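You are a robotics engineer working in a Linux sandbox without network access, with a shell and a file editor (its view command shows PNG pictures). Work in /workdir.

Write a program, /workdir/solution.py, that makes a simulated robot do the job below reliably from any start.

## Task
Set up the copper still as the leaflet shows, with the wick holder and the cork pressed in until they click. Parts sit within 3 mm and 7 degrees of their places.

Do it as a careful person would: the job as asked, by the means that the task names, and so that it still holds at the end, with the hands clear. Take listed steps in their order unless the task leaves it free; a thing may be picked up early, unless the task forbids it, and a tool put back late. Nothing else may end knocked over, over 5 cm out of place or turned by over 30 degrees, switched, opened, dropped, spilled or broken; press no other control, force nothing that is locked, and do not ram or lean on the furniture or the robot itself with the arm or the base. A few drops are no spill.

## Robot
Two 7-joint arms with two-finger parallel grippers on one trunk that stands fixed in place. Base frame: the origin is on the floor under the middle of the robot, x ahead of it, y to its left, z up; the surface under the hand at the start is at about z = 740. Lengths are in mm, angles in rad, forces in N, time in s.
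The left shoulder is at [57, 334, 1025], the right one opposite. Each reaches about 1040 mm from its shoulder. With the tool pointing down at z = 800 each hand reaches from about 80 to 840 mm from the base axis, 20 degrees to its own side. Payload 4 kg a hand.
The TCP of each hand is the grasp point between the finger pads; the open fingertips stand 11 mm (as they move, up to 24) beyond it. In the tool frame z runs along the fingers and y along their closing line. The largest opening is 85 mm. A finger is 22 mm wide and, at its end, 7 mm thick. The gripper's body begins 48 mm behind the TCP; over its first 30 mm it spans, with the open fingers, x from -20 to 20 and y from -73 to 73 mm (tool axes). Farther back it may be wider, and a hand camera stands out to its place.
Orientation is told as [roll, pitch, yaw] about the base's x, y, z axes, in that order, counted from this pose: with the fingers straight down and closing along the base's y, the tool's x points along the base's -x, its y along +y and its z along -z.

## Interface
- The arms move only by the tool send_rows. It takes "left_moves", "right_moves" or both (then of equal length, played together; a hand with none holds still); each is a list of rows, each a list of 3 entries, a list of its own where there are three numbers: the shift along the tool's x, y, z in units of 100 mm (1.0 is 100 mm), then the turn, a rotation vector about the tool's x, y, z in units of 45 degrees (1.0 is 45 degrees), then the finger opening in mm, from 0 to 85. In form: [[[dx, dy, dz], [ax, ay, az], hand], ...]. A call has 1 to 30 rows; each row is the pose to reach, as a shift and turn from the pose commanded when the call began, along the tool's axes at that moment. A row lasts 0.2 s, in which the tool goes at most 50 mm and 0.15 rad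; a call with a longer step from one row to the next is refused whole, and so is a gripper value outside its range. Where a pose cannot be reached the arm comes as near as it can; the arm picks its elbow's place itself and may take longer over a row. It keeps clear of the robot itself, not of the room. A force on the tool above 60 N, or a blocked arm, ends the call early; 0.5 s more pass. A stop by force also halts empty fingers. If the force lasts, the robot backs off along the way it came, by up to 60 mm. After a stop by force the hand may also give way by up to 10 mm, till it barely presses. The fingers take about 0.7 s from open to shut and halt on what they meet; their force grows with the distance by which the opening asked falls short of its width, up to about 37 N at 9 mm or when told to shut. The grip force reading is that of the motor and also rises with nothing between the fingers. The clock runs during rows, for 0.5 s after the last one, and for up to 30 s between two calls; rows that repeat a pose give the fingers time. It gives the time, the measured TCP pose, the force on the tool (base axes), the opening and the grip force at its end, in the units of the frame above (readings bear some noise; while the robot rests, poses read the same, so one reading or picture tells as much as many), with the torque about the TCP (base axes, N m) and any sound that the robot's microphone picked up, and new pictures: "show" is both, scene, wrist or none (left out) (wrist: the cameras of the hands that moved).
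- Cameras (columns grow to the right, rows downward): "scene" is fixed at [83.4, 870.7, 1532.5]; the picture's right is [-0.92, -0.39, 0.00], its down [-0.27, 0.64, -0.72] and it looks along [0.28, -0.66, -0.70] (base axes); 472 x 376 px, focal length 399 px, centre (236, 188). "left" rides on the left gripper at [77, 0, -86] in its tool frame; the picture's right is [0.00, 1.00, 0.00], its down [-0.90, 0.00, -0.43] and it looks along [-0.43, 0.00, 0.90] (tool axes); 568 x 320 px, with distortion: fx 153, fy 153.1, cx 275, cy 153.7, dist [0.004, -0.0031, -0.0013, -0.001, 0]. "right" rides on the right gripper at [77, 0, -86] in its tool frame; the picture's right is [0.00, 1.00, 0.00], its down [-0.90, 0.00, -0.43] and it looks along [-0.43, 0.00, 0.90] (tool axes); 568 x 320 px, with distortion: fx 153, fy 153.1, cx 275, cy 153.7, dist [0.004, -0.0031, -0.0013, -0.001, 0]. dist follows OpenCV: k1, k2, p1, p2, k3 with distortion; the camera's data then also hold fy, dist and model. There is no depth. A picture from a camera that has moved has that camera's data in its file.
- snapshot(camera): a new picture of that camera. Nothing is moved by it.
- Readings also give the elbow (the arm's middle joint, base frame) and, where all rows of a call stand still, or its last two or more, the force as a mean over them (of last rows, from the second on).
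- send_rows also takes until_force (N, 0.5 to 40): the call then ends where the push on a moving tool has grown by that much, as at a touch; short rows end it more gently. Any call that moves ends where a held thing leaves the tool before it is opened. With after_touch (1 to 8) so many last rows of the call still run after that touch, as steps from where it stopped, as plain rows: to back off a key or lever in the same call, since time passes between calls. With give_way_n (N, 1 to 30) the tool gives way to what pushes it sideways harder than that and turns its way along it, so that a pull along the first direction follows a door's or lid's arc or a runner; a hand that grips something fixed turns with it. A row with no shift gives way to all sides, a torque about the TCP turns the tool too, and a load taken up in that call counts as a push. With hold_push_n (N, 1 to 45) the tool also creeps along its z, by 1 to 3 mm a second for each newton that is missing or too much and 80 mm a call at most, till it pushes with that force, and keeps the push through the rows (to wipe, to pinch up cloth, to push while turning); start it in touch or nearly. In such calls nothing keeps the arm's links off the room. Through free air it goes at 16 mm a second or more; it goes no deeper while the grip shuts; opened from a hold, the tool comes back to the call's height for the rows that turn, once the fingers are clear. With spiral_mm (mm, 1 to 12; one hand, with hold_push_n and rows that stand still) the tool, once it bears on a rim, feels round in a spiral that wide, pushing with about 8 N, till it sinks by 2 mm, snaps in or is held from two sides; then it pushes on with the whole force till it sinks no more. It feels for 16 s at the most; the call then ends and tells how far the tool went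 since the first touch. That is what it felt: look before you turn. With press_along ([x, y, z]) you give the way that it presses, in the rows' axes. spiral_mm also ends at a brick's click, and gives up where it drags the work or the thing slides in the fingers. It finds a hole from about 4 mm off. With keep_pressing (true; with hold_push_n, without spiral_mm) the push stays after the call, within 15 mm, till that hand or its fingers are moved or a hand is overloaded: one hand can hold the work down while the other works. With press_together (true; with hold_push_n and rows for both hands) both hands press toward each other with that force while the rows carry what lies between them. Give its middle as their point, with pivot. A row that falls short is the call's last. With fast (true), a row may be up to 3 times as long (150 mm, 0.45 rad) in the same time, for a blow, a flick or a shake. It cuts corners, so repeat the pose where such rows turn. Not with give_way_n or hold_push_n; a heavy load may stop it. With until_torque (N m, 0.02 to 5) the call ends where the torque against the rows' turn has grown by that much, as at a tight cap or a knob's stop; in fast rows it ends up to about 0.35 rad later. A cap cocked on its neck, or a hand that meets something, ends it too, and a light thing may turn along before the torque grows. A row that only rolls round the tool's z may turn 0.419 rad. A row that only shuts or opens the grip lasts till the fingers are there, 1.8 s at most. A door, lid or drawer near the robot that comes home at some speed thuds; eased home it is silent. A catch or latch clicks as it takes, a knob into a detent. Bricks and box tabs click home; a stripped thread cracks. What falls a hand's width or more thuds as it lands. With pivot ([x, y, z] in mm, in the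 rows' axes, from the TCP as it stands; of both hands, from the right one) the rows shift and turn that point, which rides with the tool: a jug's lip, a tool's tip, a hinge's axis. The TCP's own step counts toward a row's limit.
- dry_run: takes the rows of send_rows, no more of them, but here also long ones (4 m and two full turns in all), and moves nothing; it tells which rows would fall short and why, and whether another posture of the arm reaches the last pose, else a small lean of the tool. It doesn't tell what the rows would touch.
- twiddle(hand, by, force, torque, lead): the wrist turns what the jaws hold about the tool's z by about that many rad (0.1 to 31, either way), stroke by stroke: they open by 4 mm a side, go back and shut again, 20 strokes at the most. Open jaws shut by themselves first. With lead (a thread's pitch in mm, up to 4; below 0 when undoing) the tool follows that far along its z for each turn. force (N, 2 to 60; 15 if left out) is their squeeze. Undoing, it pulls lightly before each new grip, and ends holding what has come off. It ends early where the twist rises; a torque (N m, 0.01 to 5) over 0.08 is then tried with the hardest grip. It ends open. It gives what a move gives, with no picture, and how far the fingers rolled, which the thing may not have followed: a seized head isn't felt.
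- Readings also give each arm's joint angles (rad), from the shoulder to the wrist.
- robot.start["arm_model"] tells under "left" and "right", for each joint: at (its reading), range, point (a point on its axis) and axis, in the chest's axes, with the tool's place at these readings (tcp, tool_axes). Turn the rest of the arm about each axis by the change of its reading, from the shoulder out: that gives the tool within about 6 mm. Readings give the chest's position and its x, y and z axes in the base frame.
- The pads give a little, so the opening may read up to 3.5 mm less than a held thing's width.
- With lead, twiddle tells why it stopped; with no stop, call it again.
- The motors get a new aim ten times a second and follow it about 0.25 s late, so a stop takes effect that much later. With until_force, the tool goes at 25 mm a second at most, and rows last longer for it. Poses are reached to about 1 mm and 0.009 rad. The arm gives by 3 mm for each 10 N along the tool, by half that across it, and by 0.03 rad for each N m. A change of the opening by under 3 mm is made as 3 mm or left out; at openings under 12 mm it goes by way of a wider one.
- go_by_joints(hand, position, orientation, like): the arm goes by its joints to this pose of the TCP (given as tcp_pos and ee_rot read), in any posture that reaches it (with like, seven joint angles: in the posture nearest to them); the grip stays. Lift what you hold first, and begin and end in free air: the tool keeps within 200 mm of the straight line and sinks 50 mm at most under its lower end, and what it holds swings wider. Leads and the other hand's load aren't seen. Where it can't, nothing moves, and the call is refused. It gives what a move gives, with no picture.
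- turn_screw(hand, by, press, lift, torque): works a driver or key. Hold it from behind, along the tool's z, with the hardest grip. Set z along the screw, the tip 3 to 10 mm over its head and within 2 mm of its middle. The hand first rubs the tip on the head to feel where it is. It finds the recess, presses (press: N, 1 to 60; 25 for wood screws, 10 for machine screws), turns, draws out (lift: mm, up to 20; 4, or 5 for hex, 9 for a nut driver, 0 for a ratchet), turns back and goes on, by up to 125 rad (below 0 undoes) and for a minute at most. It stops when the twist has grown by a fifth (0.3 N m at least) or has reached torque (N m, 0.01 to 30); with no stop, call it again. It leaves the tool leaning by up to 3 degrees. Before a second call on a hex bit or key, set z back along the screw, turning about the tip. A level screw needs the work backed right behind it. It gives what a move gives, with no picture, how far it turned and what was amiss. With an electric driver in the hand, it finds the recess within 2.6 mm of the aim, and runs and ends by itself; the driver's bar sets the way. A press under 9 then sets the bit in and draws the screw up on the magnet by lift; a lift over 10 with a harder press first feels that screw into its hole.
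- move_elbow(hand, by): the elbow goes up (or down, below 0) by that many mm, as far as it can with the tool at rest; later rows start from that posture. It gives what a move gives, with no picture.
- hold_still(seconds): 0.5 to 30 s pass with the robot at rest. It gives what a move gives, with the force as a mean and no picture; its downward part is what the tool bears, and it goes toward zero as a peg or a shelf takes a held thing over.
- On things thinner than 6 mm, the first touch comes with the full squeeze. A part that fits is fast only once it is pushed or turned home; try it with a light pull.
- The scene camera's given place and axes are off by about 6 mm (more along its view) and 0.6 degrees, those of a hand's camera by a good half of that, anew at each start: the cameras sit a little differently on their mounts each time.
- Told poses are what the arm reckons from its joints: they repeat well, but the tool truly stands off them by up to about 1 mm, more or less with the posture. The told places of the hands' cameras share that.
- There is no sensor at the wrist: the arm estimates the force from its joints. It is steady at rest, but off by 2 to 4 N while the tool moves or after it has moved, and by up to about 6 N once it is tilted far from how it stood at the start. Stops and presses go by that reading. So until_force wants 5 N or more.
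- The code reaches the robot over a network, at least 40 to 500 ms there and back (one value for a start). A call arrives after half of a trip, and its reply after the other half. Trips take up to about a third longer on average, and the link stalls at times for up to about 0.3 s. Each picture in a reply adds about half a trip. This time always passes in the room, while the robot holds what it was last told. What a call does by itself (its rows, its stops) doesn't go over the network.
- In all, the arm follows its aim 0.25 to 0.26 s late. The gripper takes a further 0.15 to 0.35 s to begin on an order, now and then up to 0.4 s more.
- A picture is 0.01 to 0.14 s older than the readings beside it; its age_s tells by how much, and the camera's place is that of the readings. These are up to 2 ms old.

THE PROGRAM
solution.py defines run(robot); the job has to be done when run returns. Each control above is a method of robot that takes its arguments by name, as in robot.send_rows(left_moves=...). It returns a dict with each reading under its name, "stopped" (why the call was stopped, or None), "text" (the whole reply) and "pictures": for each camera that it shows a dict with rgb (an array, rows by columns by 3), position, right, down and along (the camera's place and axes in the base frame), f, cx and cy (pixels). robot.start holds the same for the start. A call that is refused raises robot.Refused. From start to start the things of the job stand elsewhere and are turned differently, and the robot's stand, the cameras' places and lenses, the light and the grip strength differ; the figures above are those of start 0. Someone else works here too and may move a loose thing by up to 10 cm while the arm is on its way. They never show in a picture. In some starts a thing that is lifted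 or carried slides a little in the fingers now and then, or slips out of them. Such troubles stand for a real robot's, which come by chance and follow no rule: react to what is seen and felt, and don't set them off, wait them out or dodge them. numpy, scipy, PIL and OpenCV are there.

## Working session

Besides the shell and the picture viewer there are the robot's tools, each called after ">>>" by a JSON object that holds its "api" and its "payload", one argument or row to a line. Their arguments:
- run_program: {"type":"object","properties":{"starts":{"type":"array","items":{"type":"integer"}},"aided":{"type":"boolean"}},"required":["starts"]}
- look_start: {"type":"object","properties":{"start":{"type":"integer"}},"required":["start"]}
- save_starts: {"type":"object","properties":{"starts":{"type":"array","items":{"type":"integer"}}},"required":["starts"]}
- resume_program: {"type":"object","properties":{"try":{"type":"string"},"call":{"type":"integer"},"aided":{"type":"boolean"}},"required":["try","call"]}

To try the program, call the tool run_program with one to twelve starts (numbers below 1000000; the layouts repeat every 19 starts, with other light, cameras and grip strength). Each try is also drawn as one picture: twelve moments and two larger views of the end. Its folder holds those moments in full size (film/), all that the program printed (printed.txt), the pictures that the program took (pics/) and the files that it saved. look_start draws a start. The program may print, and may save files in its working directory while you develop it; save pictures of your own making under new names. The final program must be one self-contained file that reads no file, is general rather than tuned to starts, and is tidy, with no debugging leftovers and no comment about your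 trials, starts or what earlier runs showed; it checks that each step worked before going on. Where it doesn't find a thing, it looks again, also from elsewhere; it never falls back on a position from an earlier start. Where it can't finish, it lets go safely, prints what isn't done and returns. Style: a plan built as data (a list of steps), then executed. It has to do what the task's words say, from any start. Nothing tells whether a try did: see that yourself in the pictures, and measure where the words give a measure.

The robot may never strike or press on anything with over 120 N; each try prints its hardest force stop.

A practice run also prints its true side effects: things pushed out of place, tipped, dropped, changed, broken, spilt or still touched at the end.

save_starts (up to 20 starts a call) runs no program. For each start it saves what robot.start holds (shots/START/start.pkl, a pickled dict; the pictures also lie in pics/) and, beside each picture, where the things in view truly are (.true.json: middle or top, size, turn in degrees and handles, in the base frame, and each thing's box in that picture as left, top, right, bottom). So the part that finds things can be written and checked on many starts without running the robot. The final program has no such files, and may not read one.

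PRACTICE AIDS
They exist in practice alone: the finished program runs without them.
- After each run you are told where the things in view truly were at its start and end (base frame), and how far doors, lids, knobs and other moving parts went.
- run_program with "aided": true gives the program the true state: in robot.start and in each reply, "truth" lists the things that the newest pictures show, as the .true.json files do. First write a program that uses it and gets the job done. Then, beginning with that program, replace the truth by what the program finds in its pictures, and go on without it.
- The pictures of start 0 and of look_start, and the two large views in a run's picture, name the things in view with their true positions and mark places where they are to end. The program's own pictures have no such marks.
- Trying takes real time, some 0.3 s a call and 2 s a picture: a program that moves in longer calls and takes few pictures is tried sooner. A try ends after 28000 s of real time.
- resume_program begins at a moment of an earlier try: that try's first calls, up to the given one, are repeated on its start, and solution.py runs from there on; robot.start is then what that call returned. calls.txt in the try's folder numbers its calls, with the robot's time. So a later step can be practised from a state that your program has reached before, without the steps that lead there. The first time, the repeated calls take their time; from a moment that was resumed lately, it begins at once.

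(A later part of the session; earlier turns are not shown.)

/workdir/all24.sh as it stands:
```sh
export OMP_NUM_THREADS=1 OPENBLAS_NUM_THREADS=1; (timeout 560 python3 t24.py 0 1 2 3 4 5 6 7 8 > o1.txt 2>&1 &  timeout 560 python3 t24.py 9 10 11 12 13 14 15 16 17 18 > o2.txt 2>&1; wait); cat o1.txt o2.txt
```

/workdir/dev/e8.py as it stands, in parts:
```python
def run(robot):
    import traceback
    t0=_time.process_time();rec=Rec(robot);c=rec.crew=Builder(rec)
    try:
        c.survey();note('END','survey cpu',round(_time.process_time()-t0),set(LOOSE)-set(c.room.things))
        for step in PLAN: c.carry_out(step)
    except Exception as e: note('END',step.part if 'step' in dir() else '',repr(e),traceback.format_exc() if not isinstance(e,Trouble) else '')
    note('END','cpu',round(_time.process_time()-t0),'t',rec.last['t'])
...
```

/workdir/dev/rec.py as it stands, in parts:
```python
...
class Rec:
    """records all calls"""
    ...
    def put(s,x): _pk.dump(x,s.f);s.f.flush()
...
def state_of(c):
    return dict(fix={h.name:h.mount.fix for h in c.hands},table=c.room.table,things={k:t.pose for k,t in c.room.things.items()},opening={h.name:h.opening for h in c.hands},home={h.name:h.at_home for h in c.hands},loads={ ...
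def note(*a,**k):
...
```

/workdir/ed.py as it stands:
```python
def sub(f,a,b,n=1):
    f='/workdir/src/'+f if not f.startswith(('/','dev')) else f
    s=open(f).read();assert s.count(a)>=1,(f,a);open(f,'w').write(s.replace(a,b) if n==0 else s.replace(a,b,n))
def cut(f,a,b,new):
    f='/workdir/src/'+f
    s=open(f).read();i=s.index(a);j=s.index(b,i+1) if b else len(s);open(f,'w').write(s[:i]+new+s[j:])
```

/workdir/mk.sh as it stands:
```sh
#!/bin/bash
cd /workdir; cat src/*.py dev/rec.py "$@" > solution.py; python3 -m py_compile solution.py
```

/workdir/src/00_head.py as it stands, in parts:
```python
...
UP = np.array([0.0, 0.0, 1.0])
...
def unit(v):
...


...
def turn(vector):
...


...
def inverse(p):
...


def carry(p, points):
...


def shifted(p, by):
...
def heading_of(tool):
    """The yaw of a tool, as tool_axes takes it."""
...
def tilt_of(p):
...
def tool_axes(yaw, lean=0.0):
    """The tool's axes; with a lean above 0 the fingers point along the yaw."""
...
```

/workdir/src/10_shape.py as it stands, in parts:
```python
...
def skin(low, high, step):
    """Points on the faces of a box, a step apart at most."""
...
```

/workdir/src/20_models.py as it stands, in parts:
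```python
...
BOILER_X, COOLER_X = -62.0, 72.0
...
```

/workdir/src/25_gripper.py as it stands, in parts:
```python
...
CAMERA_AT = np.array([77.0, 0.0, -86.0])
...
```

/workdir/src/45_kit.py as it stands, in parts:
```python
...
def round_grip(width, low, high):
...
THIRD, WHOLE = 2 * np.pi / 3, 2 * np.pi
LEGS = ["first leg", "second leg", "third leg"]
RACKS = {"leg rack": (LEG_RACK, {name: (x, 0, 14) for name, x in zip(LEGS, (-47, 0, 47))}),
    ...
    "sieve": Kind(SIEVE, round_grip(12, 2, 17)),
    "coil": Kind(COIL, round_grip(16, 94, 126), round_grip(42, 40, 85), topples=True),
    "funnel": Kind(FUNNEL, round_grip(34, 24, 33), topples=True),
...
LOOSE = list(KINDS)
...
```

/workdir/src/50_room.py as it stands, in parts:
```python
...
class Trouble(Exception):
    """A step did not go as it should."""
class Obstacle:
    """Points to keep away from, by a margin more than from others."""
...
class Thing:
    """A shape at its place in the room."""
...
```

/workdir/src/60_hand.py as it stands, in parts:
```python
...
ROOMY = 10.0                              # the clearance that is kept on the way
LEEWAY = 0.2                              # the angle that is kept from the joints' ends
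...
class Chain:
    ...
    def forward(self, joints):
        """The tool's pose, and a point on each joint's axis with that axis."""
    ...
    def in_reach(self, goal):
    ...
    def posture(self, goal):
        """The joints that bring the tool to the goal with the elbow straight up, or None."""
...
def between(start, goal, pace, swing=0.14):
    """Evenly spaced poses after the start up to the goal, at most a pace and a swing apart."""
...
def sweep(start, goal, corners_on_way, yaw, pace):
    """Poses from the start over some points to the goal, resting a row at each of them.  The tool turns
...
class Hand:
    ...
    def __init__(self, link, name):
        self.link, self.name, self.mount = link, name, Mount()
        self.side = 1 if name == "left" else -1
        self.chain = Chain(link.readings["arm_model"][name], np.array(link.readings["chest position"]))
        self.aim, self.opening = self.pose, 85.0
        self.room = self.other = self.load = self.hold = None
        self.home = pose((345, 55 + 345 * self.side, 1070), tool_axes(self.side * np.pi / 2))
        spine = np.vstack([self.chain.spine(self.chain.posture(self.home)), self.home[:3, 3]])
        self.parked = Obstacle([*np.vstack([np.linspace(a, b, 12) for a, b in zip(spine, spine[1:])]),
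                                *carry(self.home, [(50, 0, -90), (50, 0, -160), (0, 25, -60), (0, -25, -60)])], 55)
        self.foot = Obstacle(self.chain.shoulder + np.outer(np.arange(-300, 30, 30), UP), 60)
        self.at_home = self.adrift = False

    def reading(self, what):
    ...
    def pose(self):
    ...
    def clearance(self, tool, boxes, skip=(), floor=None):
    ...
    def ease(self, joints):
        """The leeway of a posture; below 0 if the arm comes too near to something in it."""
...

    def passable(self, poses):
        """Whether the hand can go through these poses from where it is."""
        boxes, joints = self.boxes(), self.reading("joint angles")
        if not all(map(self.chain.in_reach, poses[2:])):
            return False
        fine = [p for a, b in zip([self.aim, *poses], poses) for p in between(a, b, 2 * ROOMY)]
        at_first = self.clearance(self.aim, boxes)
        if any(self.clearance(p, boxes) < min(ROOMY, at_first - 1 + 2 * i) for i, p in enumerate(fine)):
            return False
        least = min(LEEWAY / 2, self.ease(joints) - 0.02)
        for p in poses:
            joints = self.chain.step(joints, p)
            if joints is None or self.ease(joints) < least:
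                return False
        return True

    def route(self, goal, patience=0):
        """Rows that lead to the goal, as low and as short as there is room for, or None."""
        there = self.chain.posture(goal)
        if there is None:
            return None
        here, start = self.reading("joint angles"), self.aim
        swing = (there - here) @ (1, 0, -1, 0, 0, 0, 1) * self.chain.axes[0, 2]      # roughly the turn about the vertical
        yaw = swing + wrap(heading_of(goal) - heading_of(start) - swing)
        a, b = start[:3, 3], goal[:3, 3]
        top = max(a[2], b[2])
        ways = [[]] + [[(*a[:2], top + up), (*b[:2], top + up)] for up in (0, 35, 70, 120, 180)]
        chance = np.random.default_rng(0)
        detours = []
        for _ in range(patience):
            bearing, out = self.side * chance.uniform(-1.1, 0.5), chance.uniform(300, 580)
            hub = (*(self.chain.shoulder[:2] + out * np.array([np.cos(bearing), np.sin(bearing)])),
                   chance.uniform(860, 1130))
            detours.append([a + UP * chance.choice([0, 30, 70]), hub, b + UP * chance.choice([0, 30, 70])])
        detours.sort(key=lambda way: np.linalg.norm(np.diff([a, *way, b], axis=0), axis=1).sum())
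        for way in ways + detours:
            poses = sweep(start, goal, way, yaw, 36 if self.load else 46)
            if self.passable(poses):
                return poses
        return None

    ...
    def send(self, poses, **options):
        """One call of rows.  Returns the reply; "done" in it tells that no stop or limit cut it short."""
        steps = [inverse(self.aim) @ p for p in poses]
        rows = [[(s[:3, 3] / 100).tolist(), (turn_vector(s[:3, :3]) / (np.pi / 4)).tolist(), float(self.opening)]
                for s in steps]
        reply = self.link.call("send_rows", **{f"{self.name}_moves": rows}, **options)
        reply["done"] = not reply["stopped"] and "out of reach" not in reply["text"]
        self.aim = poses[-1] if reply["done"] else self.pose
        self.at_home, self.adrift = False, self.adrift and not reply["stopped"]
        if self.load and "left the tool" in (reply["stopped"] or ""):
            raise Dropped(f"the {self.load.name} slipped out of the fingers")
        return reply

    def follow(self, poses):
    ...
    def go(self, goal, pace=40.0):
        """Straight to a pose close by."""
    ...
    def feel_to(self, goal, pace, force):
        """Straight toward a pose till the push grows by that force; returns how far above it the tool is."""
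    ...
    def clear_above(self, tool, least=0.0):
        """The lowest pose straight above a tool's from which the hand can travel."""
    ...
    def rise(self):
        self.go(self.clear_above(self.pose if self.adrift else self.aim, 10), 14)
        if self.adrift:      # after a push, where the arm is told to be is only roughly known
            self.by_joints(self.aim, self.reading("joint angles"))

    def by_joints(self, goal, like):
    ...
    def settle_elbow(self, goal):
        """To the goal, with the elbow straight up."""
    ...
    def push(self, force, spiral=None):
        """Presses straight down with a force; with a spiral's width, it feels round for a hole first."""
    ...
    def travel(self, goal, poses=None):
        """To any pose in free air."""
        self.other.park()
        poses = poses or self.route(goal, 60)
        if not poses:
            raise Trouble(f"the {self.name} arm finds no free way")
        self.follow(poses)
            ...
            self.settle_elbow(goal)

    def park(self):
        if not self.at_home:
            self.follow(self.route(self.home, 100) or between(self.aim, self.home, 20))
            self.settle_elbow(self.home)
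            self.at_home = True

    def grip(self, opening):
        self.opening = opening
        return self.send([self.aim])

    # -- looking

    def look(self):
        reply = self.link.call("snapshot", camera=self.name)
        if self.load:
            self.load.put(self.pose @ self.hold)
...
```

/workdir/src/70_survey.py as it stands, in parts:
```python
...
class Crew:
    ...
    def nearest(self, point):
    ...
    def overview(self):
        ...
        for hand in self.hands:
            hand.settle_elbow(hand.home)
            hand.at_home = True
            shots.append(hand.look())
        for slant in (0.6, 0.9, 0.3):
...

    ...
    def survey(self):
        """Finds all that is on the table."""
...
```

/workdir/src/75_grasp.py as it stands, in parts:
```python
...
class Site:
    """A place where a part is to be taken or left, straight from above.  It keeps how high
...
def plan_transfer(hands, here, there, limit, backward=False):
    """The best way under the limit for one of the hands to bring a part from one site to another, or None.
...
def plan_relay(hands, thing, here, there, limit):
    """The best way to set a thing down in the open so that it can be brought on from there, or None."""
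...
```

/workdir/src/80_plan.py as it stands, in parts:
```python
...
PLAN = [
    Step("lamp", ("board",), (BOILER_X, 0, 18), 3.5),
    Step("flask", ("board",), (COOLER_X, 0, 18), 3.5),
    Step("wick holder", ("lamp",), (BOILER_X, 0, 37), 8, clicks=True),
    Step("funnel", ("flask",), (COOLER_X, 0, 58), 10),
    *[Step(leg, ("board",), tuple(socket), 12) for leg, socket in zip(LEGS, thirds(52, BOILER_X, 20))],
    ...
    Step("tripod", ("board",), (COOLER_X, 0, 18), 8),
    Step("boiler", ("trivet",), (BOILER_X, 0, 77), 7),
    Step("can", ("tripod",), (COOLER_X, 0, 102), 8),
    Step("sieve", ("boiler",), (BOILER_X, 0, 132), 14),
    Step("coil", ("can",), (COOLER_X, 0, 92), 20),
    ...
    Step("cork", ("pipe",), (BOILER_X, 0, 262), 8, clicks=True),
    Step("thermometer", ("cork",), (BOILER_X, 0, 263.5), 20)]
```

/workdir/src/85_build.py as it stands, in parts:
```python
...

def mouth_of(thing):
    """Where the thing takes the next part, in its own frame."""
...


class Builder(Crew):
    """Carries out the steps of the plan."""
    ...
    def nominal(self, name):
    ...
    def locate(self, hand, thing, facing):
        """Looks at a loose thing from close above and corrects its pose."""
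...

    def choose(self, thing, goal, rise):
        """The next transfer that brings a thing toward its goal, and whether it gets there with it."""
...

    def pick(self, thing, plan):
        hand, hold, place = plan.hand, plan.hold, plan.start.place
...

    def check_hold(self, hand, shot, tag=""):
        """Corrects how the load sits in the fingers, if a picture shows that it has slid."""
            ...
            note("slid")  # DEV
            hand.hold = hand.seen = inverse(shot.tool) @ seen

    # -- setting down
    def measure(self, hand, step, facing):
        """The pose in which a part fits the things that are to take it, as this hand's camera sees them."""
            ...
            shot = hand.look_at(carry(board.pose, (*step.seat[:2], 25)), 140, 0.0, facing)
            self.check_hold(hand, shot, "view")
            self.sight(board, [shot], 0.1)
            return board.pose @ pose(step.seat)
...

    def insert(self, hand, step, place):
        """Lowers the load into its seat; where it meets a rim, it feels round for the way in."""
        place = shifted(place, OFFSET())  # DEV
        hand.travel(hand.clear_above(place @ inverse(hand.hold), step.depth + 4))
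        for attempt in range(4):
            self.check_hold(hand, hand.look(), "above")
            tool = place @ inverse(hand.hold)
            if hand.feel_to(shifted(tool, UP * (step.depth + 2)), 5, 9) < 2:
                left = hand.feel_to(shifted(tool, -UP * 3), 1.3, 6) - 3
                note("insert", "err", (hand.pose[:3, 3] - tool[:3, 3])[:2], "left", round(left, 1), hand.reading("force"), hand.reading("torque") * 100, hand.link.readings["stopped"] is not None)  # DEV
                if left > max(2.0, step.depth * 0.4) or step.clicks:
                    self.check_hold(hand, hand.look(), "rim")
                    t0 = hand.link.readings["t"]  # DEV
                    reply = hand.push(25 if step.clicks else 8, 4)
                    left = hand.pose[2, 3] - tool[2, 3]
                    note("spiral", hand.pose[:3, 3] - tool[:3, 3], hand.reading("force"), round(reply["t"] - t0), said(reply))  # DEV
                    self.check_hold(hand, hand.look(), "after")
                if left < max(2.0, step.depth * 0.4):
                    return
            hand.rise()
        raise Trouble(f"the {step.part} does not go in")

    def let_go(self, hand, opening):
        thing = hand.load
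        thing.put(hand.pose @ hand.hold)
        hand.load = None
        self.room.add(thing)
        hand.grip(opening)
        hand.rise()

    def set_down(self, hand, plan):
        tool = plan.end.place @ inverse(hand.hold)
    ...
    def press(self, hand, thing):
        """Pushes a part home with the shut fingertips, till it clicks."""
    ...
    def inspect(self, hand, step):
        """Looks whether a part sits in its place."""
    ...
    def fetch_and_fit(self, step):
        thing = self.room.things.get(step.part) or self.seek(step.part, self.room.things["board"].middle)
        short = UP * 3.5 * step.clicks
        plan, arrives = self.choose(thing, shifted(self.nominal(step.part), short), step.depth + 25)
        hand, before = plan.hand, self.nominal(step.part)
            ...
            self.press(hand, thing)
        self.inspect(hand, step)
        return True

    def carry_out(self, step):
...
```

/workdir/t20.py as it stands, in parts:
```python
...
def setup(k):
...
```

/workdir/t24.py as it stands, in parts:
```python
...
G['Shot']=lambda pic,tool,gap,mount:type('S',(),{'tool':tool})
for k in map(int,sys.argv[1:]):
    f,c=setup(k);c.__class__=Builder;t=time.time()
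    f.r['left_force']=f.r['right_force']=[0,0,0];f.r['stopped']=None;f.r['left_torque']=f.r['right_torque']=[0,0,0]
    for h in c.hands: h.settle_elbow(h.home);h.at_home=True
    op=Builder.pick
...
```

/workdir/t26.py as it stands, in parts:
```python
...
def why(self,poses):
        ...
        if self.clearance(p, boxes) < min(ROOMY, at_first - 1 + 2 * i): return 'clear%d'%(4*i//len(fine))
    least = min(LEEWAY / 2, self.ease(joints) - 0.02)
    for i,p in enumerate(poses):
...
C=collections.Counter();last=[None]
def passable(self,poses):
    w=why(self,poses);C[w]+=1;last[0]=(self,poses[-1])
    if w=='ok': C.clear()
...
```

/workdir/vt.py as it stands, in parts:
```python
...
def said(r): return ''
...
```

View /workdir/v/a.png

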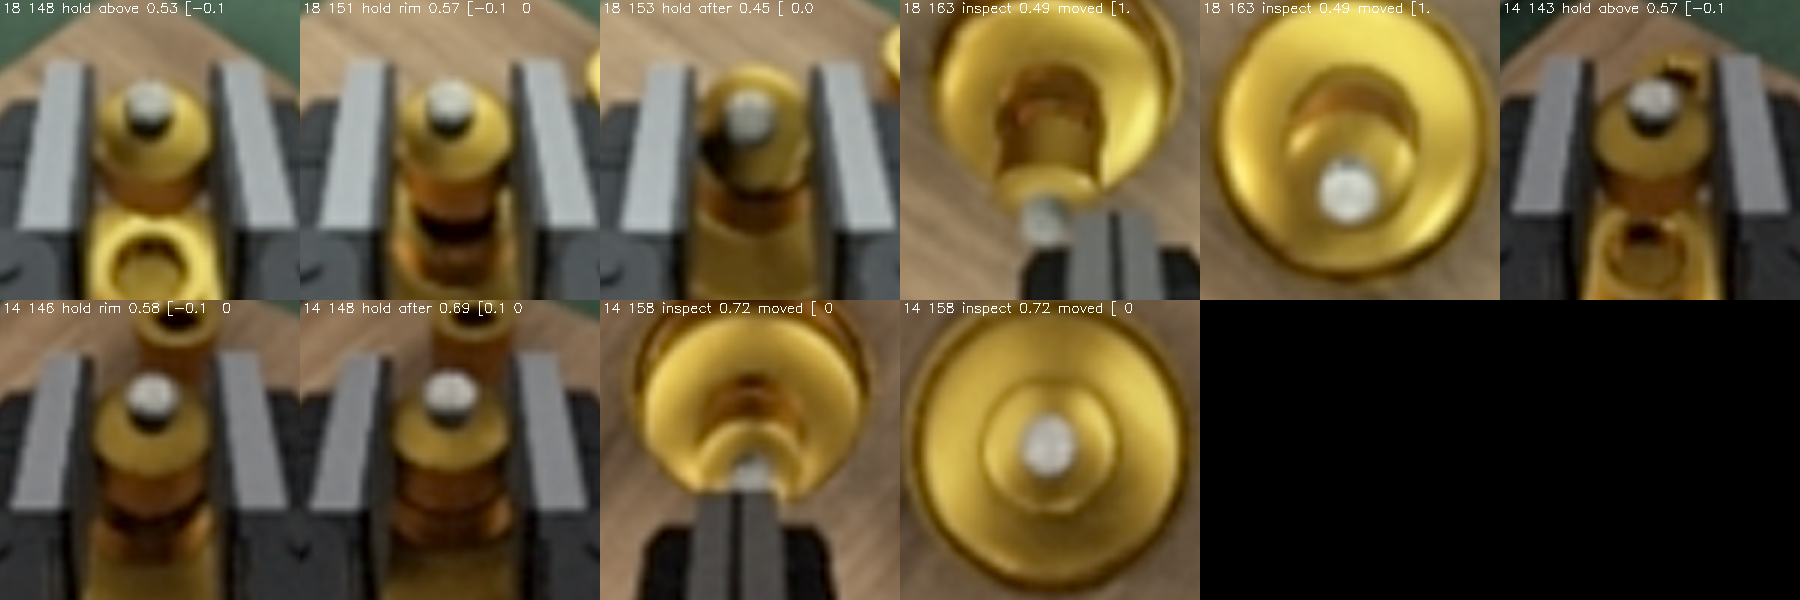

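```bash
cd /workdir && python3 - <<'E'
from ed import *
sub('60_hand.py','''    def passable(self, poses):
        """Whether the hand can go through these poses from where it is."""
        boxes, joints = self.boxes(), self.reading("joint angles")
        if not all(map(self.chain.in_reach, poses[2:])):
            return False
        fine = [p for a, b in zip([self.aim, *poses], poses) for p in between(a, b, 2 * ROOMY)]
        at_first = self.clearance(self.aim, boxes)
        if any(self.clearance(p, boxes) < min(ROOMY, at_first - 1 + 2 * i) for i, p in enumerate(fine)):
            return False
''','''    def passable(self, poses, margin):
        """Whether the hand can go through these poses from where it is.  Straight above the way's ends
        it keeps the margin, or the room that it has at them; from there on more and more."""
        boxes, joints = self.boxes(), self.reading("joint angles")
        if not all(map(self.chain.in_reach, poses[2:])):
            return False
        ends = [(end, min(margin, self.clearance(end, boxes) - 1)) for end in (self.aim, poses[-1])]
        for p in (p for a, b in zip([self.aim, *poses], poses) for p in between(a, b, 2 * ROOMY)):
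            needs = [least + np.linalg.norm((p - end)[:2, 3]) / 8 + 15 * np.linalg.norm((p - end)[:3, :3])
                     for end, least in ends]
            if self.clearance(p, boxes) < min(ROOMY, *needs):
                return False
''')
sub('60_hand.py','''        for way in ways + detours:
            poses = sweep(start, goal, way, yaw, 36 if self.load else 46)
            if self.passable(poses):
''','''        for margin, way in itertools.product((ROOMY, 2.0), ways + detours):
            poses = sweep(start, goal, way, yaw, 36 if self.load else 46)
            if self.passable(poses, margin):
''')
sub('60_hand.py','''        self.aim = poses[-1] if reply["done"] else self.pose
        self.at_home, self.adrift = False, self.adrift and not reply["stopped"]
''','''        if reply["done"]:
            self.aim = poses[-1]
        elif "until_force" in options:
            way = unit((poses[-1] - self.aim)[:3, 3])
            self.aim = shifted(self.aim, way * (way @ (self.pose - self.aim)[:3, 3]))
        else:
            self.aim = self.pose
        self.at_home, self.adrift = False, self.adrift or not reply["done"]
''')
sub('60_hand.py','''        self.go(self.clear_above(self.pose if self.adrift else self.aim, 10), 14)
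        if self.adrift:      # after a push, where the arm is told to be is only roughly known
''','''        self.go(self.clear_above(self.aim, 10 + max(0.0, (self.pose - self.aim)[2, 3])), 14)
        if self.adrift:      # after a stop or a push, where the arm is told to be is only roughly known
''')
sub('60_hand.py','''        self.room = self.other = self.load = self.hold = None
''','''        self.room = self.other = self.load = self.hold = self.pivot = self.seen = None
''')
E
bash all24.sh
```

```text
   sieve the right camera can't get a view [('fetch_and_fit', 203), ('measure', 117), ('look_at', 337)] [array([ 345.,  400., 1070.]), array([295., 326., 807.])]
0 254 calls 381 sim s 16 cpu
1 464 calls 724 sim s 26 cpu
2 442 calls 663 sim s 20 cpu
3 440 calls 657 sim s 19 cpu
   coil the left camera can't get a view [('fetch_and_fit', 197), ('choose', 53), ('locate', 40), ('look_at', 337)] [array([ 345.,  400., 1070.]), array([ 345., -290., 1070.])]
4 279 calls 447 sim s 15 cpu
5 431 calls 691 sim s 17 cpu
6 451 calls 679 sim s 24 cpu
   sieve the right camera can't get a view [('fetch_and_fit', 203), ('measure', 117), ('look_at', 337)] [array([ 345.,  400., 1070.]), array([320., 341., 807.])]
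7 259 calls 384 sim s 15 cpu
8 448 calls 705 sim s 21 cpu
9 432 calls 669 sim s 17 cpu
10 445 calls 694 sim s 27 cpu
   lid the left camera can't get a view [('fetch_and_fit', 203), ('measure', 117), ('look_at', 337)] [array([ 317., -213.,  816.]), array([ 345., -290., 1070.])]
11 316 calls 483 sim s 16 cpu
12 447 calls 694 sim s 25 cpu
   wick holder the left arm finds no free way [('fetch_and_fit', 199), ('<lambda>', 13), ('pick', 12), ('pick', 64), ('travel', 288)] [array([ 531., -293.,  833.]), array([ 345., -290., 1070.])]
13 77 calls 122 sim s 11 cpu
14 438 calls 672 sim s 23 cpu
   coil the left arm finds no free way [('fetch_and_fit', 199), ('<lambda>', 13), ('pick', 12), ('pick', 64), ('travel', 288)] [array([ 339., -278.,  812.]), array([ 345., -290., 1070.])]
15 277 calls 417 sim s 14 cpu
   coil there is no way to take the coil [('fetch_and_fit', 197), ('choose', 51)] [array([572., 213., 914.]), array([ 345., -290., 1070.])]
16 258 calls 385 sim s 15 cpu
17 446 calls 686 sim s 23 cpu
18 443 calls 679 sim s 26 cpu
```

```bash
cd /workdir && python3 - <<'E'
s=open('t26.py').read()
a=s.index('def why');b=s.index('    least = min(LEEWAY')
s=s[:a]+'''def why(self,poses,margin):
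    boxes, joints = self.boxes(), self.reading("joint angles")
    if not all(map(self.chain.in_reach, poses[2:])): return 'reach'
    fine = [p for a, b in zip([self.aim, *poses], poses) for p in between(a, b, 2 * ROOMY)]
    ends = [(end, min(margin, self.clearance(end, boxes) - 1)) for end in (self.aim, poses[-1])]
    for i,p in enumerate(fine):
        needs = [least + np.linalg.norm((p - end)[:2, 3]) / 8 + 15 * np.linalg.norm((p - end)[:3, :3]) for end, least in ends]
        if self.clearance(p, boxes) < min(ROOMY,*needs):
            obs={**{k:t.body for k,t in self.room.things.items()},'parked':self.other.parked,'ofoot':self.other.foot,'foot':self.foot}
            d={k:self.room.clearance(p,boxes,[o],0) for k,o in obs.items()};k=min(d,key=d.get)
            if self.room.clearance(p,boxes,[],self.room.floor)<=d[k]: k='wall/floor'
            return k+str(4*i//len(fine))
'''+s[b:]
s=s.replace('def passable(self,poses):\n    w=why(self,poses)','def passable(self,poses,m):\n    w=why(self,poses,m)')
open('t26.py','w').write(s)
E
export OMP_NUM_THREADS=1 OPENBLAS_NUM_THREADS=1; (timeout 560 python3 t26.py 0 4 7 > o1.txt 2>&1 &  timeout 560 python3 t26.py 11 13 15 > o2.txt 2>&1; wait); cat o1.txt o2.txt
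```

```text
   sieve the right camera can't get a view [('fetch_and_fit', 203), ('measure', 117), ('look_at', 337)] {'parked0': 260, 'reach': 130, 'leg rack0': 26}
     right from [295. 326. 807.] [ 0.24  0.04 -0.97] [ 1.12  1.15 -0.61  0.86  0.84  1.24  1.64] 
     to [ 472.  110. 1034.] [-0.09  0.08 -0.99] [ 0.76  0.77  0.    0.76 -0.12  1.63 -1.46] 20.329946296778303 30.0
0 254 calls 381 sim s 21 cpu
   coil the left camera can't get a view [('fetch_and_fit', 197), ('choose', 53), ('locate', 40), ('look_at', 337)] {'parked2': 10, 'parked1': 8, 'reach': 2, 'tripod1': 2, 'parked3': 4, 'can1': 2, 'can2': 4}
     left from [ 345.  400. 1070.] [ 0.  0. -1.] [-0.25 -0.03  0.    1.82 -0.    1.36  1.82] 
     to [ 383. -423.  818.] [ 0.75 -0.43 -0.5 ] [ 1.42  1.19  0.    1.11  1.55  0.75 -2.1 ] 30.0 20.422626
4 279 calls 447 sim s 19 cpu
   sieve the right camera can't get a view [('fetch_and_fit', 203), ('measure', 117), ('look_at', 337)] {'parked0': 258, 'reach': 116, 'can3': 28, 'arm0': 12, 'can2': 2}
     right from [320. 341. 807.] [ 0.21  0.12 -0.97] [ 1.06  1.16 -0.62  0.86  0.82  1.14  2.04] 
     to [557.  11. 973.] [ 0.2  -0.35 -0.91] [0.8  0.85 0.   0.88 0.4  1.54 1.26] 13.583801 24.94686
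7 259 calls 384 sim s 18 cpu
   lid the left camera can't get a view [('fetch_and_fit', 203), ('measure', 117), ('look_at', 337)] {'parked0': 328, 'reach': 88}
     left from [ 317. -213.  816.] [ 0.23 -0.08 -0.97] [ 0.84  0.95 -0.74  1.42  0.98  1.01  1.61] 
     to [ 534.   54. 1057.] [-0.09 -0.08 -0.99] [ 0.46  0.63  0.    0.94 -0.11  1.62 -1.16] 13.132874 30.0
11 316 calls 483 sim s 23 cpu
   wick holder the left arm finds no free way [('fetch_and_fit', 199), ('<lambda>', 7), ('pick', 6), ('pick', 64), ('travel', 288)] {'tripod1': 2, 'arm0': 4, 'parked1': 6, 'tripod0': 28, 'parked2': 6, 'parked0': 14, 'parked3': 22, 'tripod3': 20, 'reach': 30}
     left from [ 531. -293.  833.] [ 0.22 -0.38 -0.9 ] [ 0.88  1.03 -0.03  0.97 -0.07  0.7   0.19] 
     to [ 528. -321.  796.] [ 0.88  0.   -0.48] [ 1.28  1.37  0.    0.75  1.25  1.08 -1.97] 30.0 14.164307
13 77 calls 122 sim s 13 cpu
   coil the left arm finds no free way [('fetch_and_fit', 199), ('<lambda>', 7), ('pick', 6), ('pick', 64), ('travel', 288)] {'reach': 12, 'parked1': 2, 'parked0': 83, 'parked2': 10, 'boiler1': 2, 'parked3': 23}
     left from [ 339. -278.  812.] [ 0.59 -0.34 -0.73] [ 1.38  0.88  0.    1.62  1.43  0.55 -2.1 ] 
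     to [ 357. -327.  815.] [ 0.54 -0.   -0.84] [1.37 1.14 0.   0.84 0.63 1.12 1.5 ] 26.91919 16.6011
15 277 calls 417 sim s 16 cpu
```

```bash
cd /workdir && python3 - <<'E'
from ed import *
sub('60_hand.py','''        spine = np.vstack([self.chain.spine(self.chain.posture(self.home)), self.home[:3, 3]])
        self.parked = Obstacle([*np.vstack([np.linspace(a, b, 12) for a, b in zip(spine, spine[1:])]),
                                *carry(self.home, [(50, 0, -90), (50, 0, -160), (0, 25, -60), (0, -25, -60)])], 55)
        self.foot = Obstacle(self.chain.shoulder + np.outer(np.arange(-300, 30, 30), UP), 60)
        self.at_home = self.adrift = False
''','''        self.aloft = self.chain.posture(self.home) * (1, 0, 0, 0, 0, 0, 1) + (0, 0, 0, 1.35, 0, 0.45, 0)
        spine = np.vstack([self.chain.spine(self.aloft), self.chain.forward(self.aloft)[0][:3, 3]])
        self.parked = Obstacle(np.vstack([np.linspace(a, b, 12) for a, b in zip(spine, spine[1:])]), 75)
        self.foot = Obstacle(self.chain.shoulder + np.outer(np.arange(-300, 30, 30), UP), 60)
        self.is_parked = self.adrift = False
''')
sub('60_hand.py','''        self.at_home, self.adrift = False, self.adrift or not reply["done"]
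''','''        self.adrift |= not reply["done"]
''')
sub('60_hand.py','''        self.other.park()
        poses = poses or''','''        self.take_turn()
        poses = poses or''')
sub('60_hand.py','''        self.other.park()
        options = []''','''        self.take_turn()
        options = []''')
cut('60_hand.py','    def park(self):','    def grip(','''    def park(self):
        """Lifts the arm high above the table, out of the other one's way."""
        if not self.is_parked:
            if np.linalg.norm((self.home - self.aim)[:3, 3]) > 1:
                self.follow(self.route(self.home, 100) or between(self.aim, self.home, 20))
            self.by_joints(self.chain.forward(self.aloft)[0], self.aloft)
            self.is_parked = True

    def take_turn(self):
        self.other.park()
        if self.is_parked:
            self.settle_elbow(self.home)
            self.is_parked = False

''')
sub('70_survey.py','''            hand.at_home = True
''','')
sub('dev/rec.py','home={h.name:h.at_home for h in c.hands}','home={h.name:h.is_parked for h in c.hands}')
sub('/workdir/t24.py',';h.at_home=True','')
E
bash all24.sh
```

```text
0 449 calls 700 sim s 26 cpu
1 467 calls 712 sim s 30 cpu
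2 449 calls 677 sim s 20 cpu
3 459 calls 698 sim s 21 cpu
4 467 calls 745 sim s 24 cpu
5 442 calls 701 sim s 17 cpu
6 450 calls 682 sim s 17 cpu
7 455 calls 687 sim s 21 cpu
8 461 calls 731 sim s 20 cpu
9 433 calls 665 sim s 20 cpu
10 456 calls 716 sim s 33 cpu
11 438 calls 658 sim s 21 cpu
12 439 calls 676 sim s 20 cpu
13 478 calls 753 sim s 24 cpu
14 442 calls 677 sim s 22 cpu
   coil the left arm finds no free way [('fetch_and_fit', 199), ('<lambda>', 13), ('pick', 12), ('pick', 64), ('travel', 288)] [array([ 361., -327.,  826.]), array([ 662., -247., 1444.])]
15 286 calls 433 sim s 15 cpu
   coil there is no way to take the coil [('fetch_and_fit', 197), ('choose', 51)] [array([572., 213., 914.]), array([ 662., -247., 1444.])]
16 265 calls 389 sim s 14 cpu
17 458 calls 709 sim s 21 cpu
18 453 calls 694 sim s 24 cpu
```

```bash
cd /workdir && python3 - <<'E'
from ed import *
cut('85_build.py','PECKS =','def mouth_of','')
cut('85_build.py','    def choose(','    def pick(','''    def choose(self, thing, step):
        """The next transfer that brings a thing toward its seat, and whether it gets there with it."""
        short, rise = UP * 3.5 * step.clicks, step.depth + 25
        here, there = Site(self.room, thing, thing.pose), Site(self.room, thing, shifted(self.nominal(step.part), short), rise)
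        direct = plan_transfer(self.hands, here, there, 12)
        relay = (not direct or direct.start.cost > 1.5) and plan_relay(
            self.hands, thing, here, there, direct.cost + 1 if direct else 18)
        if not (direct or relay):
            raise Trouble(f"there is no way to take the {thing.name}")
        rough = relay or direct
        if relay:
            there = Site(self.room, thing, relay.end.place)
        else:
            seat = self.measure(rough.hand, step, heading_of(rough.end.place @ rough.hold.tool))
            there = Site(self.room, thing, shifted(seat, short), rise)
        self.locate(rough.hand, thing, heading_of(rough.start.place @ rough.hold.tool))
        plan = plan_transfer([rough.hand], Site(self.room, thing, thing.pose), there, 14)
        if not plan:
            raise Trouble(f"the {thing.name} lies otherwise than it seemed")
        note("plan", "relay" if relay else "", plan.hand.name, np.array([plan.hold.cost, plan.start.cost, plan.end.cost]), "tilts", np.degrees([np.pi - tilt_of(b.place @ plan.hold.tool) for b in (plan.start, plan.end)]).round(), "w", plan.hold.width, plan.start.opening, plan.end.opening)  # DEV
        return plan, not relay

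''')
sub('85_build.py','''            self.check_hold(hand, shot, "view")
''','',0)
sub('85_build.py','''            hand.hold = hand.seen = inverse(shot.tool) @ seen
''','')
cut('85_build.py','    def insert(','    def let_go(','''    def insert(self, hand, step, place):
        """Lowers the load into its seat; where it meets a rim, it feels round for the way in."""
        place = shifted(place, OFFSET())  # DEV
        hand.travel(hand.clear_above(place @ inverse(hand.hold), step.depth + 4))
        enough = max(2.0, step.depth * 0.3)
        for attempt in range(4):
            self.check_hold(hand, hand.look(), "above")
            tool = place @ inverse(hand.hold)
            hand.feel_to(shifted(tool, UP * (step.depth + 3)), 5, 9)
            note("near", hand.pose[:3, 3] - hand.aim[:3, 3], round((hand.pose - tool)[2, 3] - step.depth - 3, 1))  # DEV
            left = hand.feel_to(shifted(tool, -UP * 4), 1.3, 6) - 4
            note("insert", "err", (hand.pose[:3, 3] - tool[:3, 3])[:2], "left", round(left, 1), hand.reading("force"), hand.reading("torque") * 100, hand.link.readings["stopped"] is not None)  # DEV
            for spiral in (None, 4):
                if left > enough:
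                    self.check_hold(hand, hand.look(), "rim")
                    t0 = hand.link.readings["t"]  # DEV
                    reply = hand.push(8, spiral)
                    left = hand.pose[2, 3] - tool[2, 3]
                    note("spiral" if spiral else "push", hand.pose[:3, 3] - tool[:3, 3], hand.reading("force"), round(reply["t"] - t0), said(reply))  # DEV
            if step.clicks:
                self.check_hold(hand, hand.look(), "rim")
                reply = hand.push(20)
                left = hand.pose[2, 3] - tool[2, 3]
                note("push20", hand.pose[:3, 3] - tool[:3, 3], hand.reading("force"), said(reply))  # DEV
            self.check_hold(hand, hand.look(), "after")
            if left < enough or step.depth < 4:
                return
            hand.rise()
        raise Trouble(f"the {step.part} does not go in")

''')
cut('85_build.py','        short = UP * 3.5 * step.clicks\n        plan, arrives','        self.inspect(hand','''        plan, arrives = self.choose(thing, step)
        hand = plan.hand
        self.pick(thing, plan)
        if not arrives:
            self.set_down(hand, plan)
            return False
        self.insert(hand, step, plan.end.place)
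        self.let_go(hand, plan.end.opening)
        if step.clicks:
            thing.put(pose(np.r_[thing.pose[:2, 3], self.nominal(step.part)[2, 3]]))
            self.press(hand, thing)
''')
sub('80_plan.py','(COOLER_X, 0, 58), 10)','(COOLER_X, 0, 56), 12)')
sub('80_plan.py','(BOILER_X, 0, 77), 7)','(BOILER_X, 0, 76.5), 7)')
sub('80_plan.py','(BOILER_X, 0, 132), 14)','(BOILER_X, 0, 131), 14)')
sub('45_kit.py','round_grip(16, 94, 126)','round_grip(17.6, 94, 126)')
E
cat > dev/e9.py <<'E'
def present(c,name):
    thing=c.room.things[name];note('STEP',name)
    def plan(hands):
        s=Site(c.room,thing,thing.pose);return plan_transfer(hands,s,s,14)
    p=plan(c.nearest(thing.middle)[:1]) or plan(c.hands);h=p.hand;v=h.other
    c.locate(h,thing,heading_of(p.start.place@p.hold.tool));p=plan([h]);c.pick(thing,p)
    back=h.aim;lying=tilt_of(p.start.place)>1
    for z,x,y,yaw in itertools.product((980,1020),(430,380,480),(90,140),(0,.5,-.5)):
        ax=tool_axes(-h.side*np.pi/2+yaw,1.2 if lying else 0.0)
        P=pose((x,h.side*y*(0 if lying else .3),z),ax)
        if h.ease(h.chain.posture(P))>.25 and h.clearance(P,h.boxes())>12 and h.route(P,20): break
    h.travel(P);note('pres',name,show=[(name,h.pose@h.hold)],shots=0);sh=h.look();note('own',name,show=[(name,h.pose@h.hold)],holder=(h.name,h.pose,h.hold))
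    keep=h.parked;sp=h.chain.spine(h.reading('joint angles'))
    h.parked=Obstacle(np.vstack([np.linspace(a,b,12) for a,b in zip(sp,sp[1:])]),55)
    pts=carry(h.pose,np.vstack([skin(*b,8) for b in h.boxes()]));T=Thing('tmp',thing.shape,h.pose@h.hold);T.body=Obstacle(pts);c.room.things['tmp']=T
    h.is_parked=True
    try:
        v.opening=85;v.take_turn();mid=carry(h.pose@h.hold,thing.shape.middle);boxes=v.boxes()
        for elev,side in ((0.0,0),(-.55,0),(.45,0),(0.0,.6)):
            opts=[]
            for d,off,dy in itertools.product((1,1.2,1.45,1.8,2.3),(-.1,.1,-.3,.25),(0,.15,-.15,.3,-.3)):
                yaw=heading_of(P)+np.pi+dy+side*h.side;st=np.pi/2-elev;axes=tool_axes(yaw,st+off);line=turn(UP*yaw)@(np.sin(st),0,-np.cos(st))
                opts.append((np.log(d)*3+abs(dy)+abs(off+.1)*.5,pose(mid-d*(35+1.3*thing.shape.reach)*line-axes@CAMERA_AT,axes)))
            for _,t in sorted(opts,key=first):
                if v.chain.in_reach(t) and v.clearance(t,boxes)>12 and v.ease(v.chain.posture(t))>.2:
                    r=v.route(t,30)
                    if r: v.follow(r);v.look();note('side',name,elev,side,show=[(name,h.pose@h.hold)],holder=(h.name,h.pose,h.hold));break
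            else: note('noview',elev,side)
    finally:
        v.park();h.is_parked=False;h.parked=keep;del c.room.things['tmp']
    p.end=p.start;c.set_down(h,p)
GROUPS=[['lamp','first leg','boiler','wick holder'],['flask','funnel','can','cork'],['sieve','column','basket','dome','trivet'],['lid','thermometer','pipe','tripod','coil']]
def run(robot):
    import traceback
    t0=_time.process_time();rec=Rec(robot);c=rec.crew=Builder(rec)
    try:
        c.survey();note('END','survey cpu',round(_time.process_time()-t0),set(LOOSE)-set(c.room.things))
        if _K>=1000:
            for n in GROUPS[(_K//19)%4]: present(c,n)
        else:
            for step in PLAN: c.carry_out(step)
    except Exception as e: note('END',step.part if 'step' in dir() else '',repr(e),traceback.format_exc() if not isinstance(e,Trouble) or _K>=1000 else '')
    note('END','cpu',round(_time.process_time()-t0),'t',rec.last['t'])
def OFFSET(): return np.zeros(3)
E
cat > t27.py <<'E'
exec(open('t24.py').read().split("for k in map")[0])
s=open('dev/e9.py').read();exec(s[:s.index('def run')])
def note(*a,**k):
    if a[0] in('side','noview'): print(a[-3:],end=' ')
for k in map(int,sys.argv[1:]):
  for g in GROUPS:
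    f,c=setup(k);c.__class__=Builder
    f.r['left_force']=f.r['right_force']=[0,0,0];f.r['stopped']=None;f.r['left_torque']=f.r['right_torque']=[0,0,0]
    for h in c.hands: h.settle_elbow(h.home)
    op=Builder.pick
    def pick(s,thing,plan): f.width=plan.hold.width;op(s,thing,plan)
    c.pick=lambda *a:pick(c,*a)
    for n in g: present(c,n);print()
E
python3 t27.py 9 2>&1 | cut -c1-200
```

```text
('lamp', 0.0, 0) ('lamp', -0.55, 0) ('noview', 0.45, 0) ('lamp', 0.0, 0.6) LEEWAY right [ 424. -110. 1057.] [-0.02  0.92 -0.09  1.26 -0.87  2.07 -0.21]
LEEWAY right [ 419. -121. 1058.] [-0.01  0.91 -0.1   1.21 -0.79  2.09 -0.13]
LEEWAY right [ 414. -132. 1059.] [-0.    0.89 -0.12  1.17 -0.71  2.11 -0.05]
LEEWAY right [ 409. -143. 1059.] [ 0.01  0.86 -0.13  1.15 -0.63  2.12  0.04]
LEEWAY right [ 404. -155. 1060.] [ 0.01  0.83 -0.15  1.14 -0.54  2.12  0.14]
LEEWAY right [ 399. -166. 1061.] [ 0.02  0.79 -0.17  1.14 -0.45  2.11  0.24]
LEEWAY right [ 394. -177. 1062.] [ 0.02  0.74 -0.19  1.16 -0.37  2.08  0.34]
LEEWAY right [ 389. -189. 1063.] [ 0.02  0.68 -0.21  1.19 -0.29  2.04  0.44]

('first leg', 0.0, 0) ('first leg', -0.55, 0) ('noview', 0.45, 0) ('first leg', 0.0, 0.6) LEEWAY right [ 431. -114. 1041.] [ 0.04  0.89 -0.07  1.15 -0.73  2.05 -0.26]
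LEEWAY right [ 425. -126. 1043.] [ 0.05  0.87 -0.09  1.12 -0.65  2.07 -0.16]
LEEWAY right [ 419. -137. 1045.] [ 0.05  0.85 -0.11  1.11 -0.57  2.08 -0.06]
LEEWAY right [ 414. -149. 1047.] [ 0.06  0.81 -0.12  1.11 -0.49  2.08  0.04]
LEEWAY right [ 408. -161. 1049.] [ 0.07  0.77 -0.14  1.13 -0.41  2.06  0.15]

('boiler', 0.0, 0) ('boiler', -0.55, 0) ('boiler', 0.45, 0) ('boiler', 0.0, 0.6) LEEWAY right [ 427.  -97. 1036.] [ 0.03  0.95  0.04  1.34 -0.98  2.06 -0.2 ]
LEEWAY right [ 422. -108. 1038.] [ 0.04  0.94  0.03  1.28 -0.9   2.09 -0.13]
LEEWAY right [ 417. -119. 1040.] [ 0.05  0.92  0.01  1.24 -0.82  2.11 -0.05]
LEEWAY right [ 412. -131. 1042.] [ 0.06  0.9   0.    1.2  -0.74  2.12  0.03]
LEEWAY right [ 407. -142. 1044.] [ 0.07  0.87 -0.01  1.18 -0.66  2.13  0.12]
LEEWAY right [ 403. -154. 1046.] [ 0.07  0.83 -0.03  1.17 -0.57  2.12  0.22]
LEEWAY right [ 398. -165. 1048.] [ 0.08  0.79 -0.05  1.17 -0.49  2.1   0.32]
LEEWAY right [ 393. -176. 1050.] [ 0.09  0.74 -0.07  1.19 -0.4   2.07  0.41]

('wick holder', 0.0, 0) ('wick holder', -0.55, 0) ('wick holder', 0.45, 0) ('wick holder', 0.0, 0.6) 
('flask', 0.0, 0) ('flask', -0.55, 0) ('noview', 0.45, 0) ('flask', 0.0, 0.6) LEEWAY left [ 435.  129. 1048.] [-0.03  0.89 -0.1   1.19 -0.77  2.05 -0.34]
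LEEWAY left [ 430.  146. 1050.] [-0.03  0.88 -0.11  1.15 -0.68  2.08 -0.25]
LEEWAY left [ 424.  163. 1051.] [-0.03  0.86 -0.13  1.13 -0.59  2.1  -0.14]
LEEWAY left [ 419.  180. 1052.] [-0.04  0.83 -0.15  1.12 -0.5   2.11 -0.03]
LEEWAY left [ 413.  197. 1054.] [-0.04  0.8  -0.17  1.12 -0.41  2.11  0.09]
LEEWAY left [ 407.  214. 1055.] [-0.05  0.76 -0.2   1.14 -0.32  2.09  0.21]
LEEWAY left [ 402.  231. 1056.] [-0.06  0.71 -0.22  1.17 -0.24  2.06  0.33]

('funnel', 0.0, 0) ('funnel', -0.55, 0) ('noview', 0.45, 0) ('funnel', 0.0, 0.6) 
('can', 0.0, 0) ('noview', -0.55, 0) ('can', 0.45, 0) ('can', 0.0, 0.6) LEEWAY left [ 419.  148. 1042.] [-0.1   0.93 -0.19  1.22 -0.7   2.07 -0.12]
LEEWAY left [ 414.  165. 1043.] [-0.1   0.91 -0.21  1.19 -0.61  2.09 -0.03]
LEEWAY left [ 409.  182. 1045.] [-0.1   0.88 -0.23  1.17 -0.52  2.11  0.07]
LEEWAY left [ 404.  198. 1047.] [-0.11  0.85 -0.25  1.17 -0.43  2.11  0.18]
LEEWAY left [ 399.  215. 1049.] [-0.11  0.8  -0.27  1.17 -0.34  2.1   0.28]
LEEWAY left [ 394.  232. 1051.] [-0.13  0.75 -0.3   1.2  -0.25  2.07  0.39]

('noview', 0.0, 0) ('noview', -0.55, 0) ('noview', 0.45, 0) ('noview', 0.0, 0.6) 
('sieve', 0.0, 0) ('sieve', -0.55, 0) ('noview', 0.45, 0) ('sieve', 0.0, 0.6) 
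('column', 0.0, 0) ('column', -0.55, 0) ('noview', 0.45, 0) ('column', 0.0, 0.6) LEEWAY right [ 424. -112. 1052.] [-0.03  0.93 -0.09  1.26 -0.86  2.06 -0.2 ]
LEEWAY right [ 419. -123. 1053.] [-0.02  0.91 -0.11  1.21 -0.78  2.09 -0.12]
LEEWAY right [ 414. -134. 1054.] [-0.01  0.89 -0.12  1.18 -0.7   2.11 -0.04]
LEEWAY right [ 409. -145. 1055.] [ 0.    0.87 -0.14  1.15 -0.62  2.12  0.05]
LEEWAY right [ 404. -156. 1056.] [ 0.01  0.83 -0.15  1.14 -0.53  2.11  0.15]
LEEWAY right [ 399. -168. 1058.] [ 0.02  0.79 -0.17  1.15 -0.45  2.1   0.24]
LEEWAY right [ 394. -179. 1059.] [ 0.02  0.74 -0.19  1.17 -0.37  2.07  0.34]

('basket', 0.0, 0) ('basket', -0.55, 0) ('noview', 0.45, 0) ('basket', 0.0, 0.6) LEEWAY right [ 438. -108. 1033.] [ 0.08  0.92  0.06  1.19 -0.85  2.07 -0.28]
LEEWAY right [ 433. -119. 1035.] [ 0.09  0.9   0.05  1.15 -0.78  2.09 -0.19]
LEEWAY right [ 427. -131. 1037.] [ 0.1   0.88  0.04  1.13 -0.7   2.11 -0.09]
LEEWAY right [ 421. -142. 1040.] [ 0.1   0.85  0.02  1.12 -0.61  2.11  0.01]
LEEWAY right [ 415. -153. 1042.] [ 0.11  0.81  0.    1.12 -0.53  2.1   0.11]
LEEWAY right [ 409. -165. 1044.] [ 0.12  0.77 -0.01  1.14 -0.45  2.08  0.22]
LEEWAY right [ 403. -176. 1047.] [ 0.13  0.72 -0.03  1.16 -0.37  2.04  0.33]

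('dome', 0.0, 0) ('dome', -0.55, 0) ('noview', 0.45, 0) ('dome', 0.0, 0.6) LEEWAY right [ 423. -109. 1035.] [ 0.02  0.95 -0.01  1.28 -0.89  2.07 -0.14]
LEEWAY right [ 419. -120. 1037.] [ 0.03  0.93 -0.02  1.23 -0.81  2.09 -0.06]
LEEWAY right [ 414. -131. 1039.] [ 0.04  0.91 -0.03  1.19 -0.73  2.11  0.02]
LEEWAY right [ 409. -143. 1041.] [ 0.05  0.88 -0.05  1.17 -0.64  2.12  0.11]
LEEWAY right [ 404. -154. 1044.] [ 0.06  0.84 -0.06  1.16 -0.56  2.11  0.2 ]
LEEWAY right [ 399. -165. 1046.] [ 0.06  0.79 -0.08  1.17 -0.47  2.09  0.3 ]
LEEWAY right [ 394. -177. 1048.] [ 0.07  0.74 -0.1   1.19 -0.39  2.06  0.4 ]

('trivet', 0.0, 0) ('trivet', -0.55, 0) ('trivet', 0.45, 0) ('trivet', 0.0, 0.6) LEEWAY right [ 456.  -92. 1024.] [ 0.15  0.92 -0.06  0.95 -0.63  2.05 -0.32]
LEEWAY right [ 448. -106. 1028.] [ 0.15  0.89 -0.07  0.97 -0.55  2.06 -0.2 ]
LEEWAY right [ 440. -120. 1031.] [ 0.16  0.85 -0.08  0.99 -0.47  2.05 -0.08]

('lid', 0.0, 0) ('lid', -0.55, 0) ('noview', 0.45, 0) ('lid', 0.0, 0.6) LEEWAY left [ 429.  142. 1035.] [-0.03  0.9  -0.12  1.17 -0.67  2.05 -0.23]
LEEWAY left [ 424.  159. 1038.] [-0.03  0.88 -0.14  1.14 -0.58  2.07 -0.13]
LEEWAY left [ 418.  177. 1040.] [-0.04  0.85 -0.16  1.14 -0.49  2.08 -0.02]
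LEEWAY left [ 413.  194. 1042.] [-0.04  0.81 -0.18  1.14 -0.41  2.08  0.1 ]
LEEWAY left [ 407.  211. 1045.] [-0.05  0.76 -0.2   1.16 -0.32  2.06  0.21]

('noview', 0.0, 0) ('thermometer', -0.55, 0) ('noview', 0.45, 0) ('noview', 0.0, 0.6) 
('pipe', 0.0, 0) ('noview', -0.55, 0) ('pipe', 0.45, 0) ('pipe', 0.0, 0.6) LEEWAY left [ 424.  169. 1033.] [-0.1   0.89 -0.26  1.15 -0.52  2.04 -0.16]
LEEWAY left [ 418.  185. 1036.] [-0.11  0.86 -0.28  1.14 -0.43  2.06 -0.06]
LEEWAY left [ 413.  202. 1039.] [-0.11  0.83 -0.3   1.15 -0.35  2.06  0.05]
LEEWAY left [ 407.  218. 1041.] [-0.12  0.78 -0.33  1.16 -0.26  2.04  0.16]

('tripod', 0.0, 0) ('noview', -0.55, 0) ('tripod', 0.45, 0) ('tripod', 0.0, 0.6) 
('coil', 0.0, 0) ('coil', -0.55, 0) ('coil', 0.45, 0) ('coil', 0.0, 0.6) LEEWAY left [ 430.  170. 1069.] [-0.05  0.76 -0.03  1.21 -0.67  2.05 -0.32]
LEEWAY left [ 424.  186. 1069.] [-0.05  0.75 -0.05  1.18 -0.59  2.07 -0.2 ]
LEEWAY left [ 419.  201. 1069.] [-0.06  0.73 -0.07  1.17 -0.5   2.08 -0.09]
LEEWAY left [ 413.  216. 1070.] [-0.06  0.7  -0.1   1.17 -0.42  2.08  0.04]
LEEWAY left [ 407.  232. 1070.] [-0.06  0.67 -0.12  1.18 -0.33  2.06  0.16]
```

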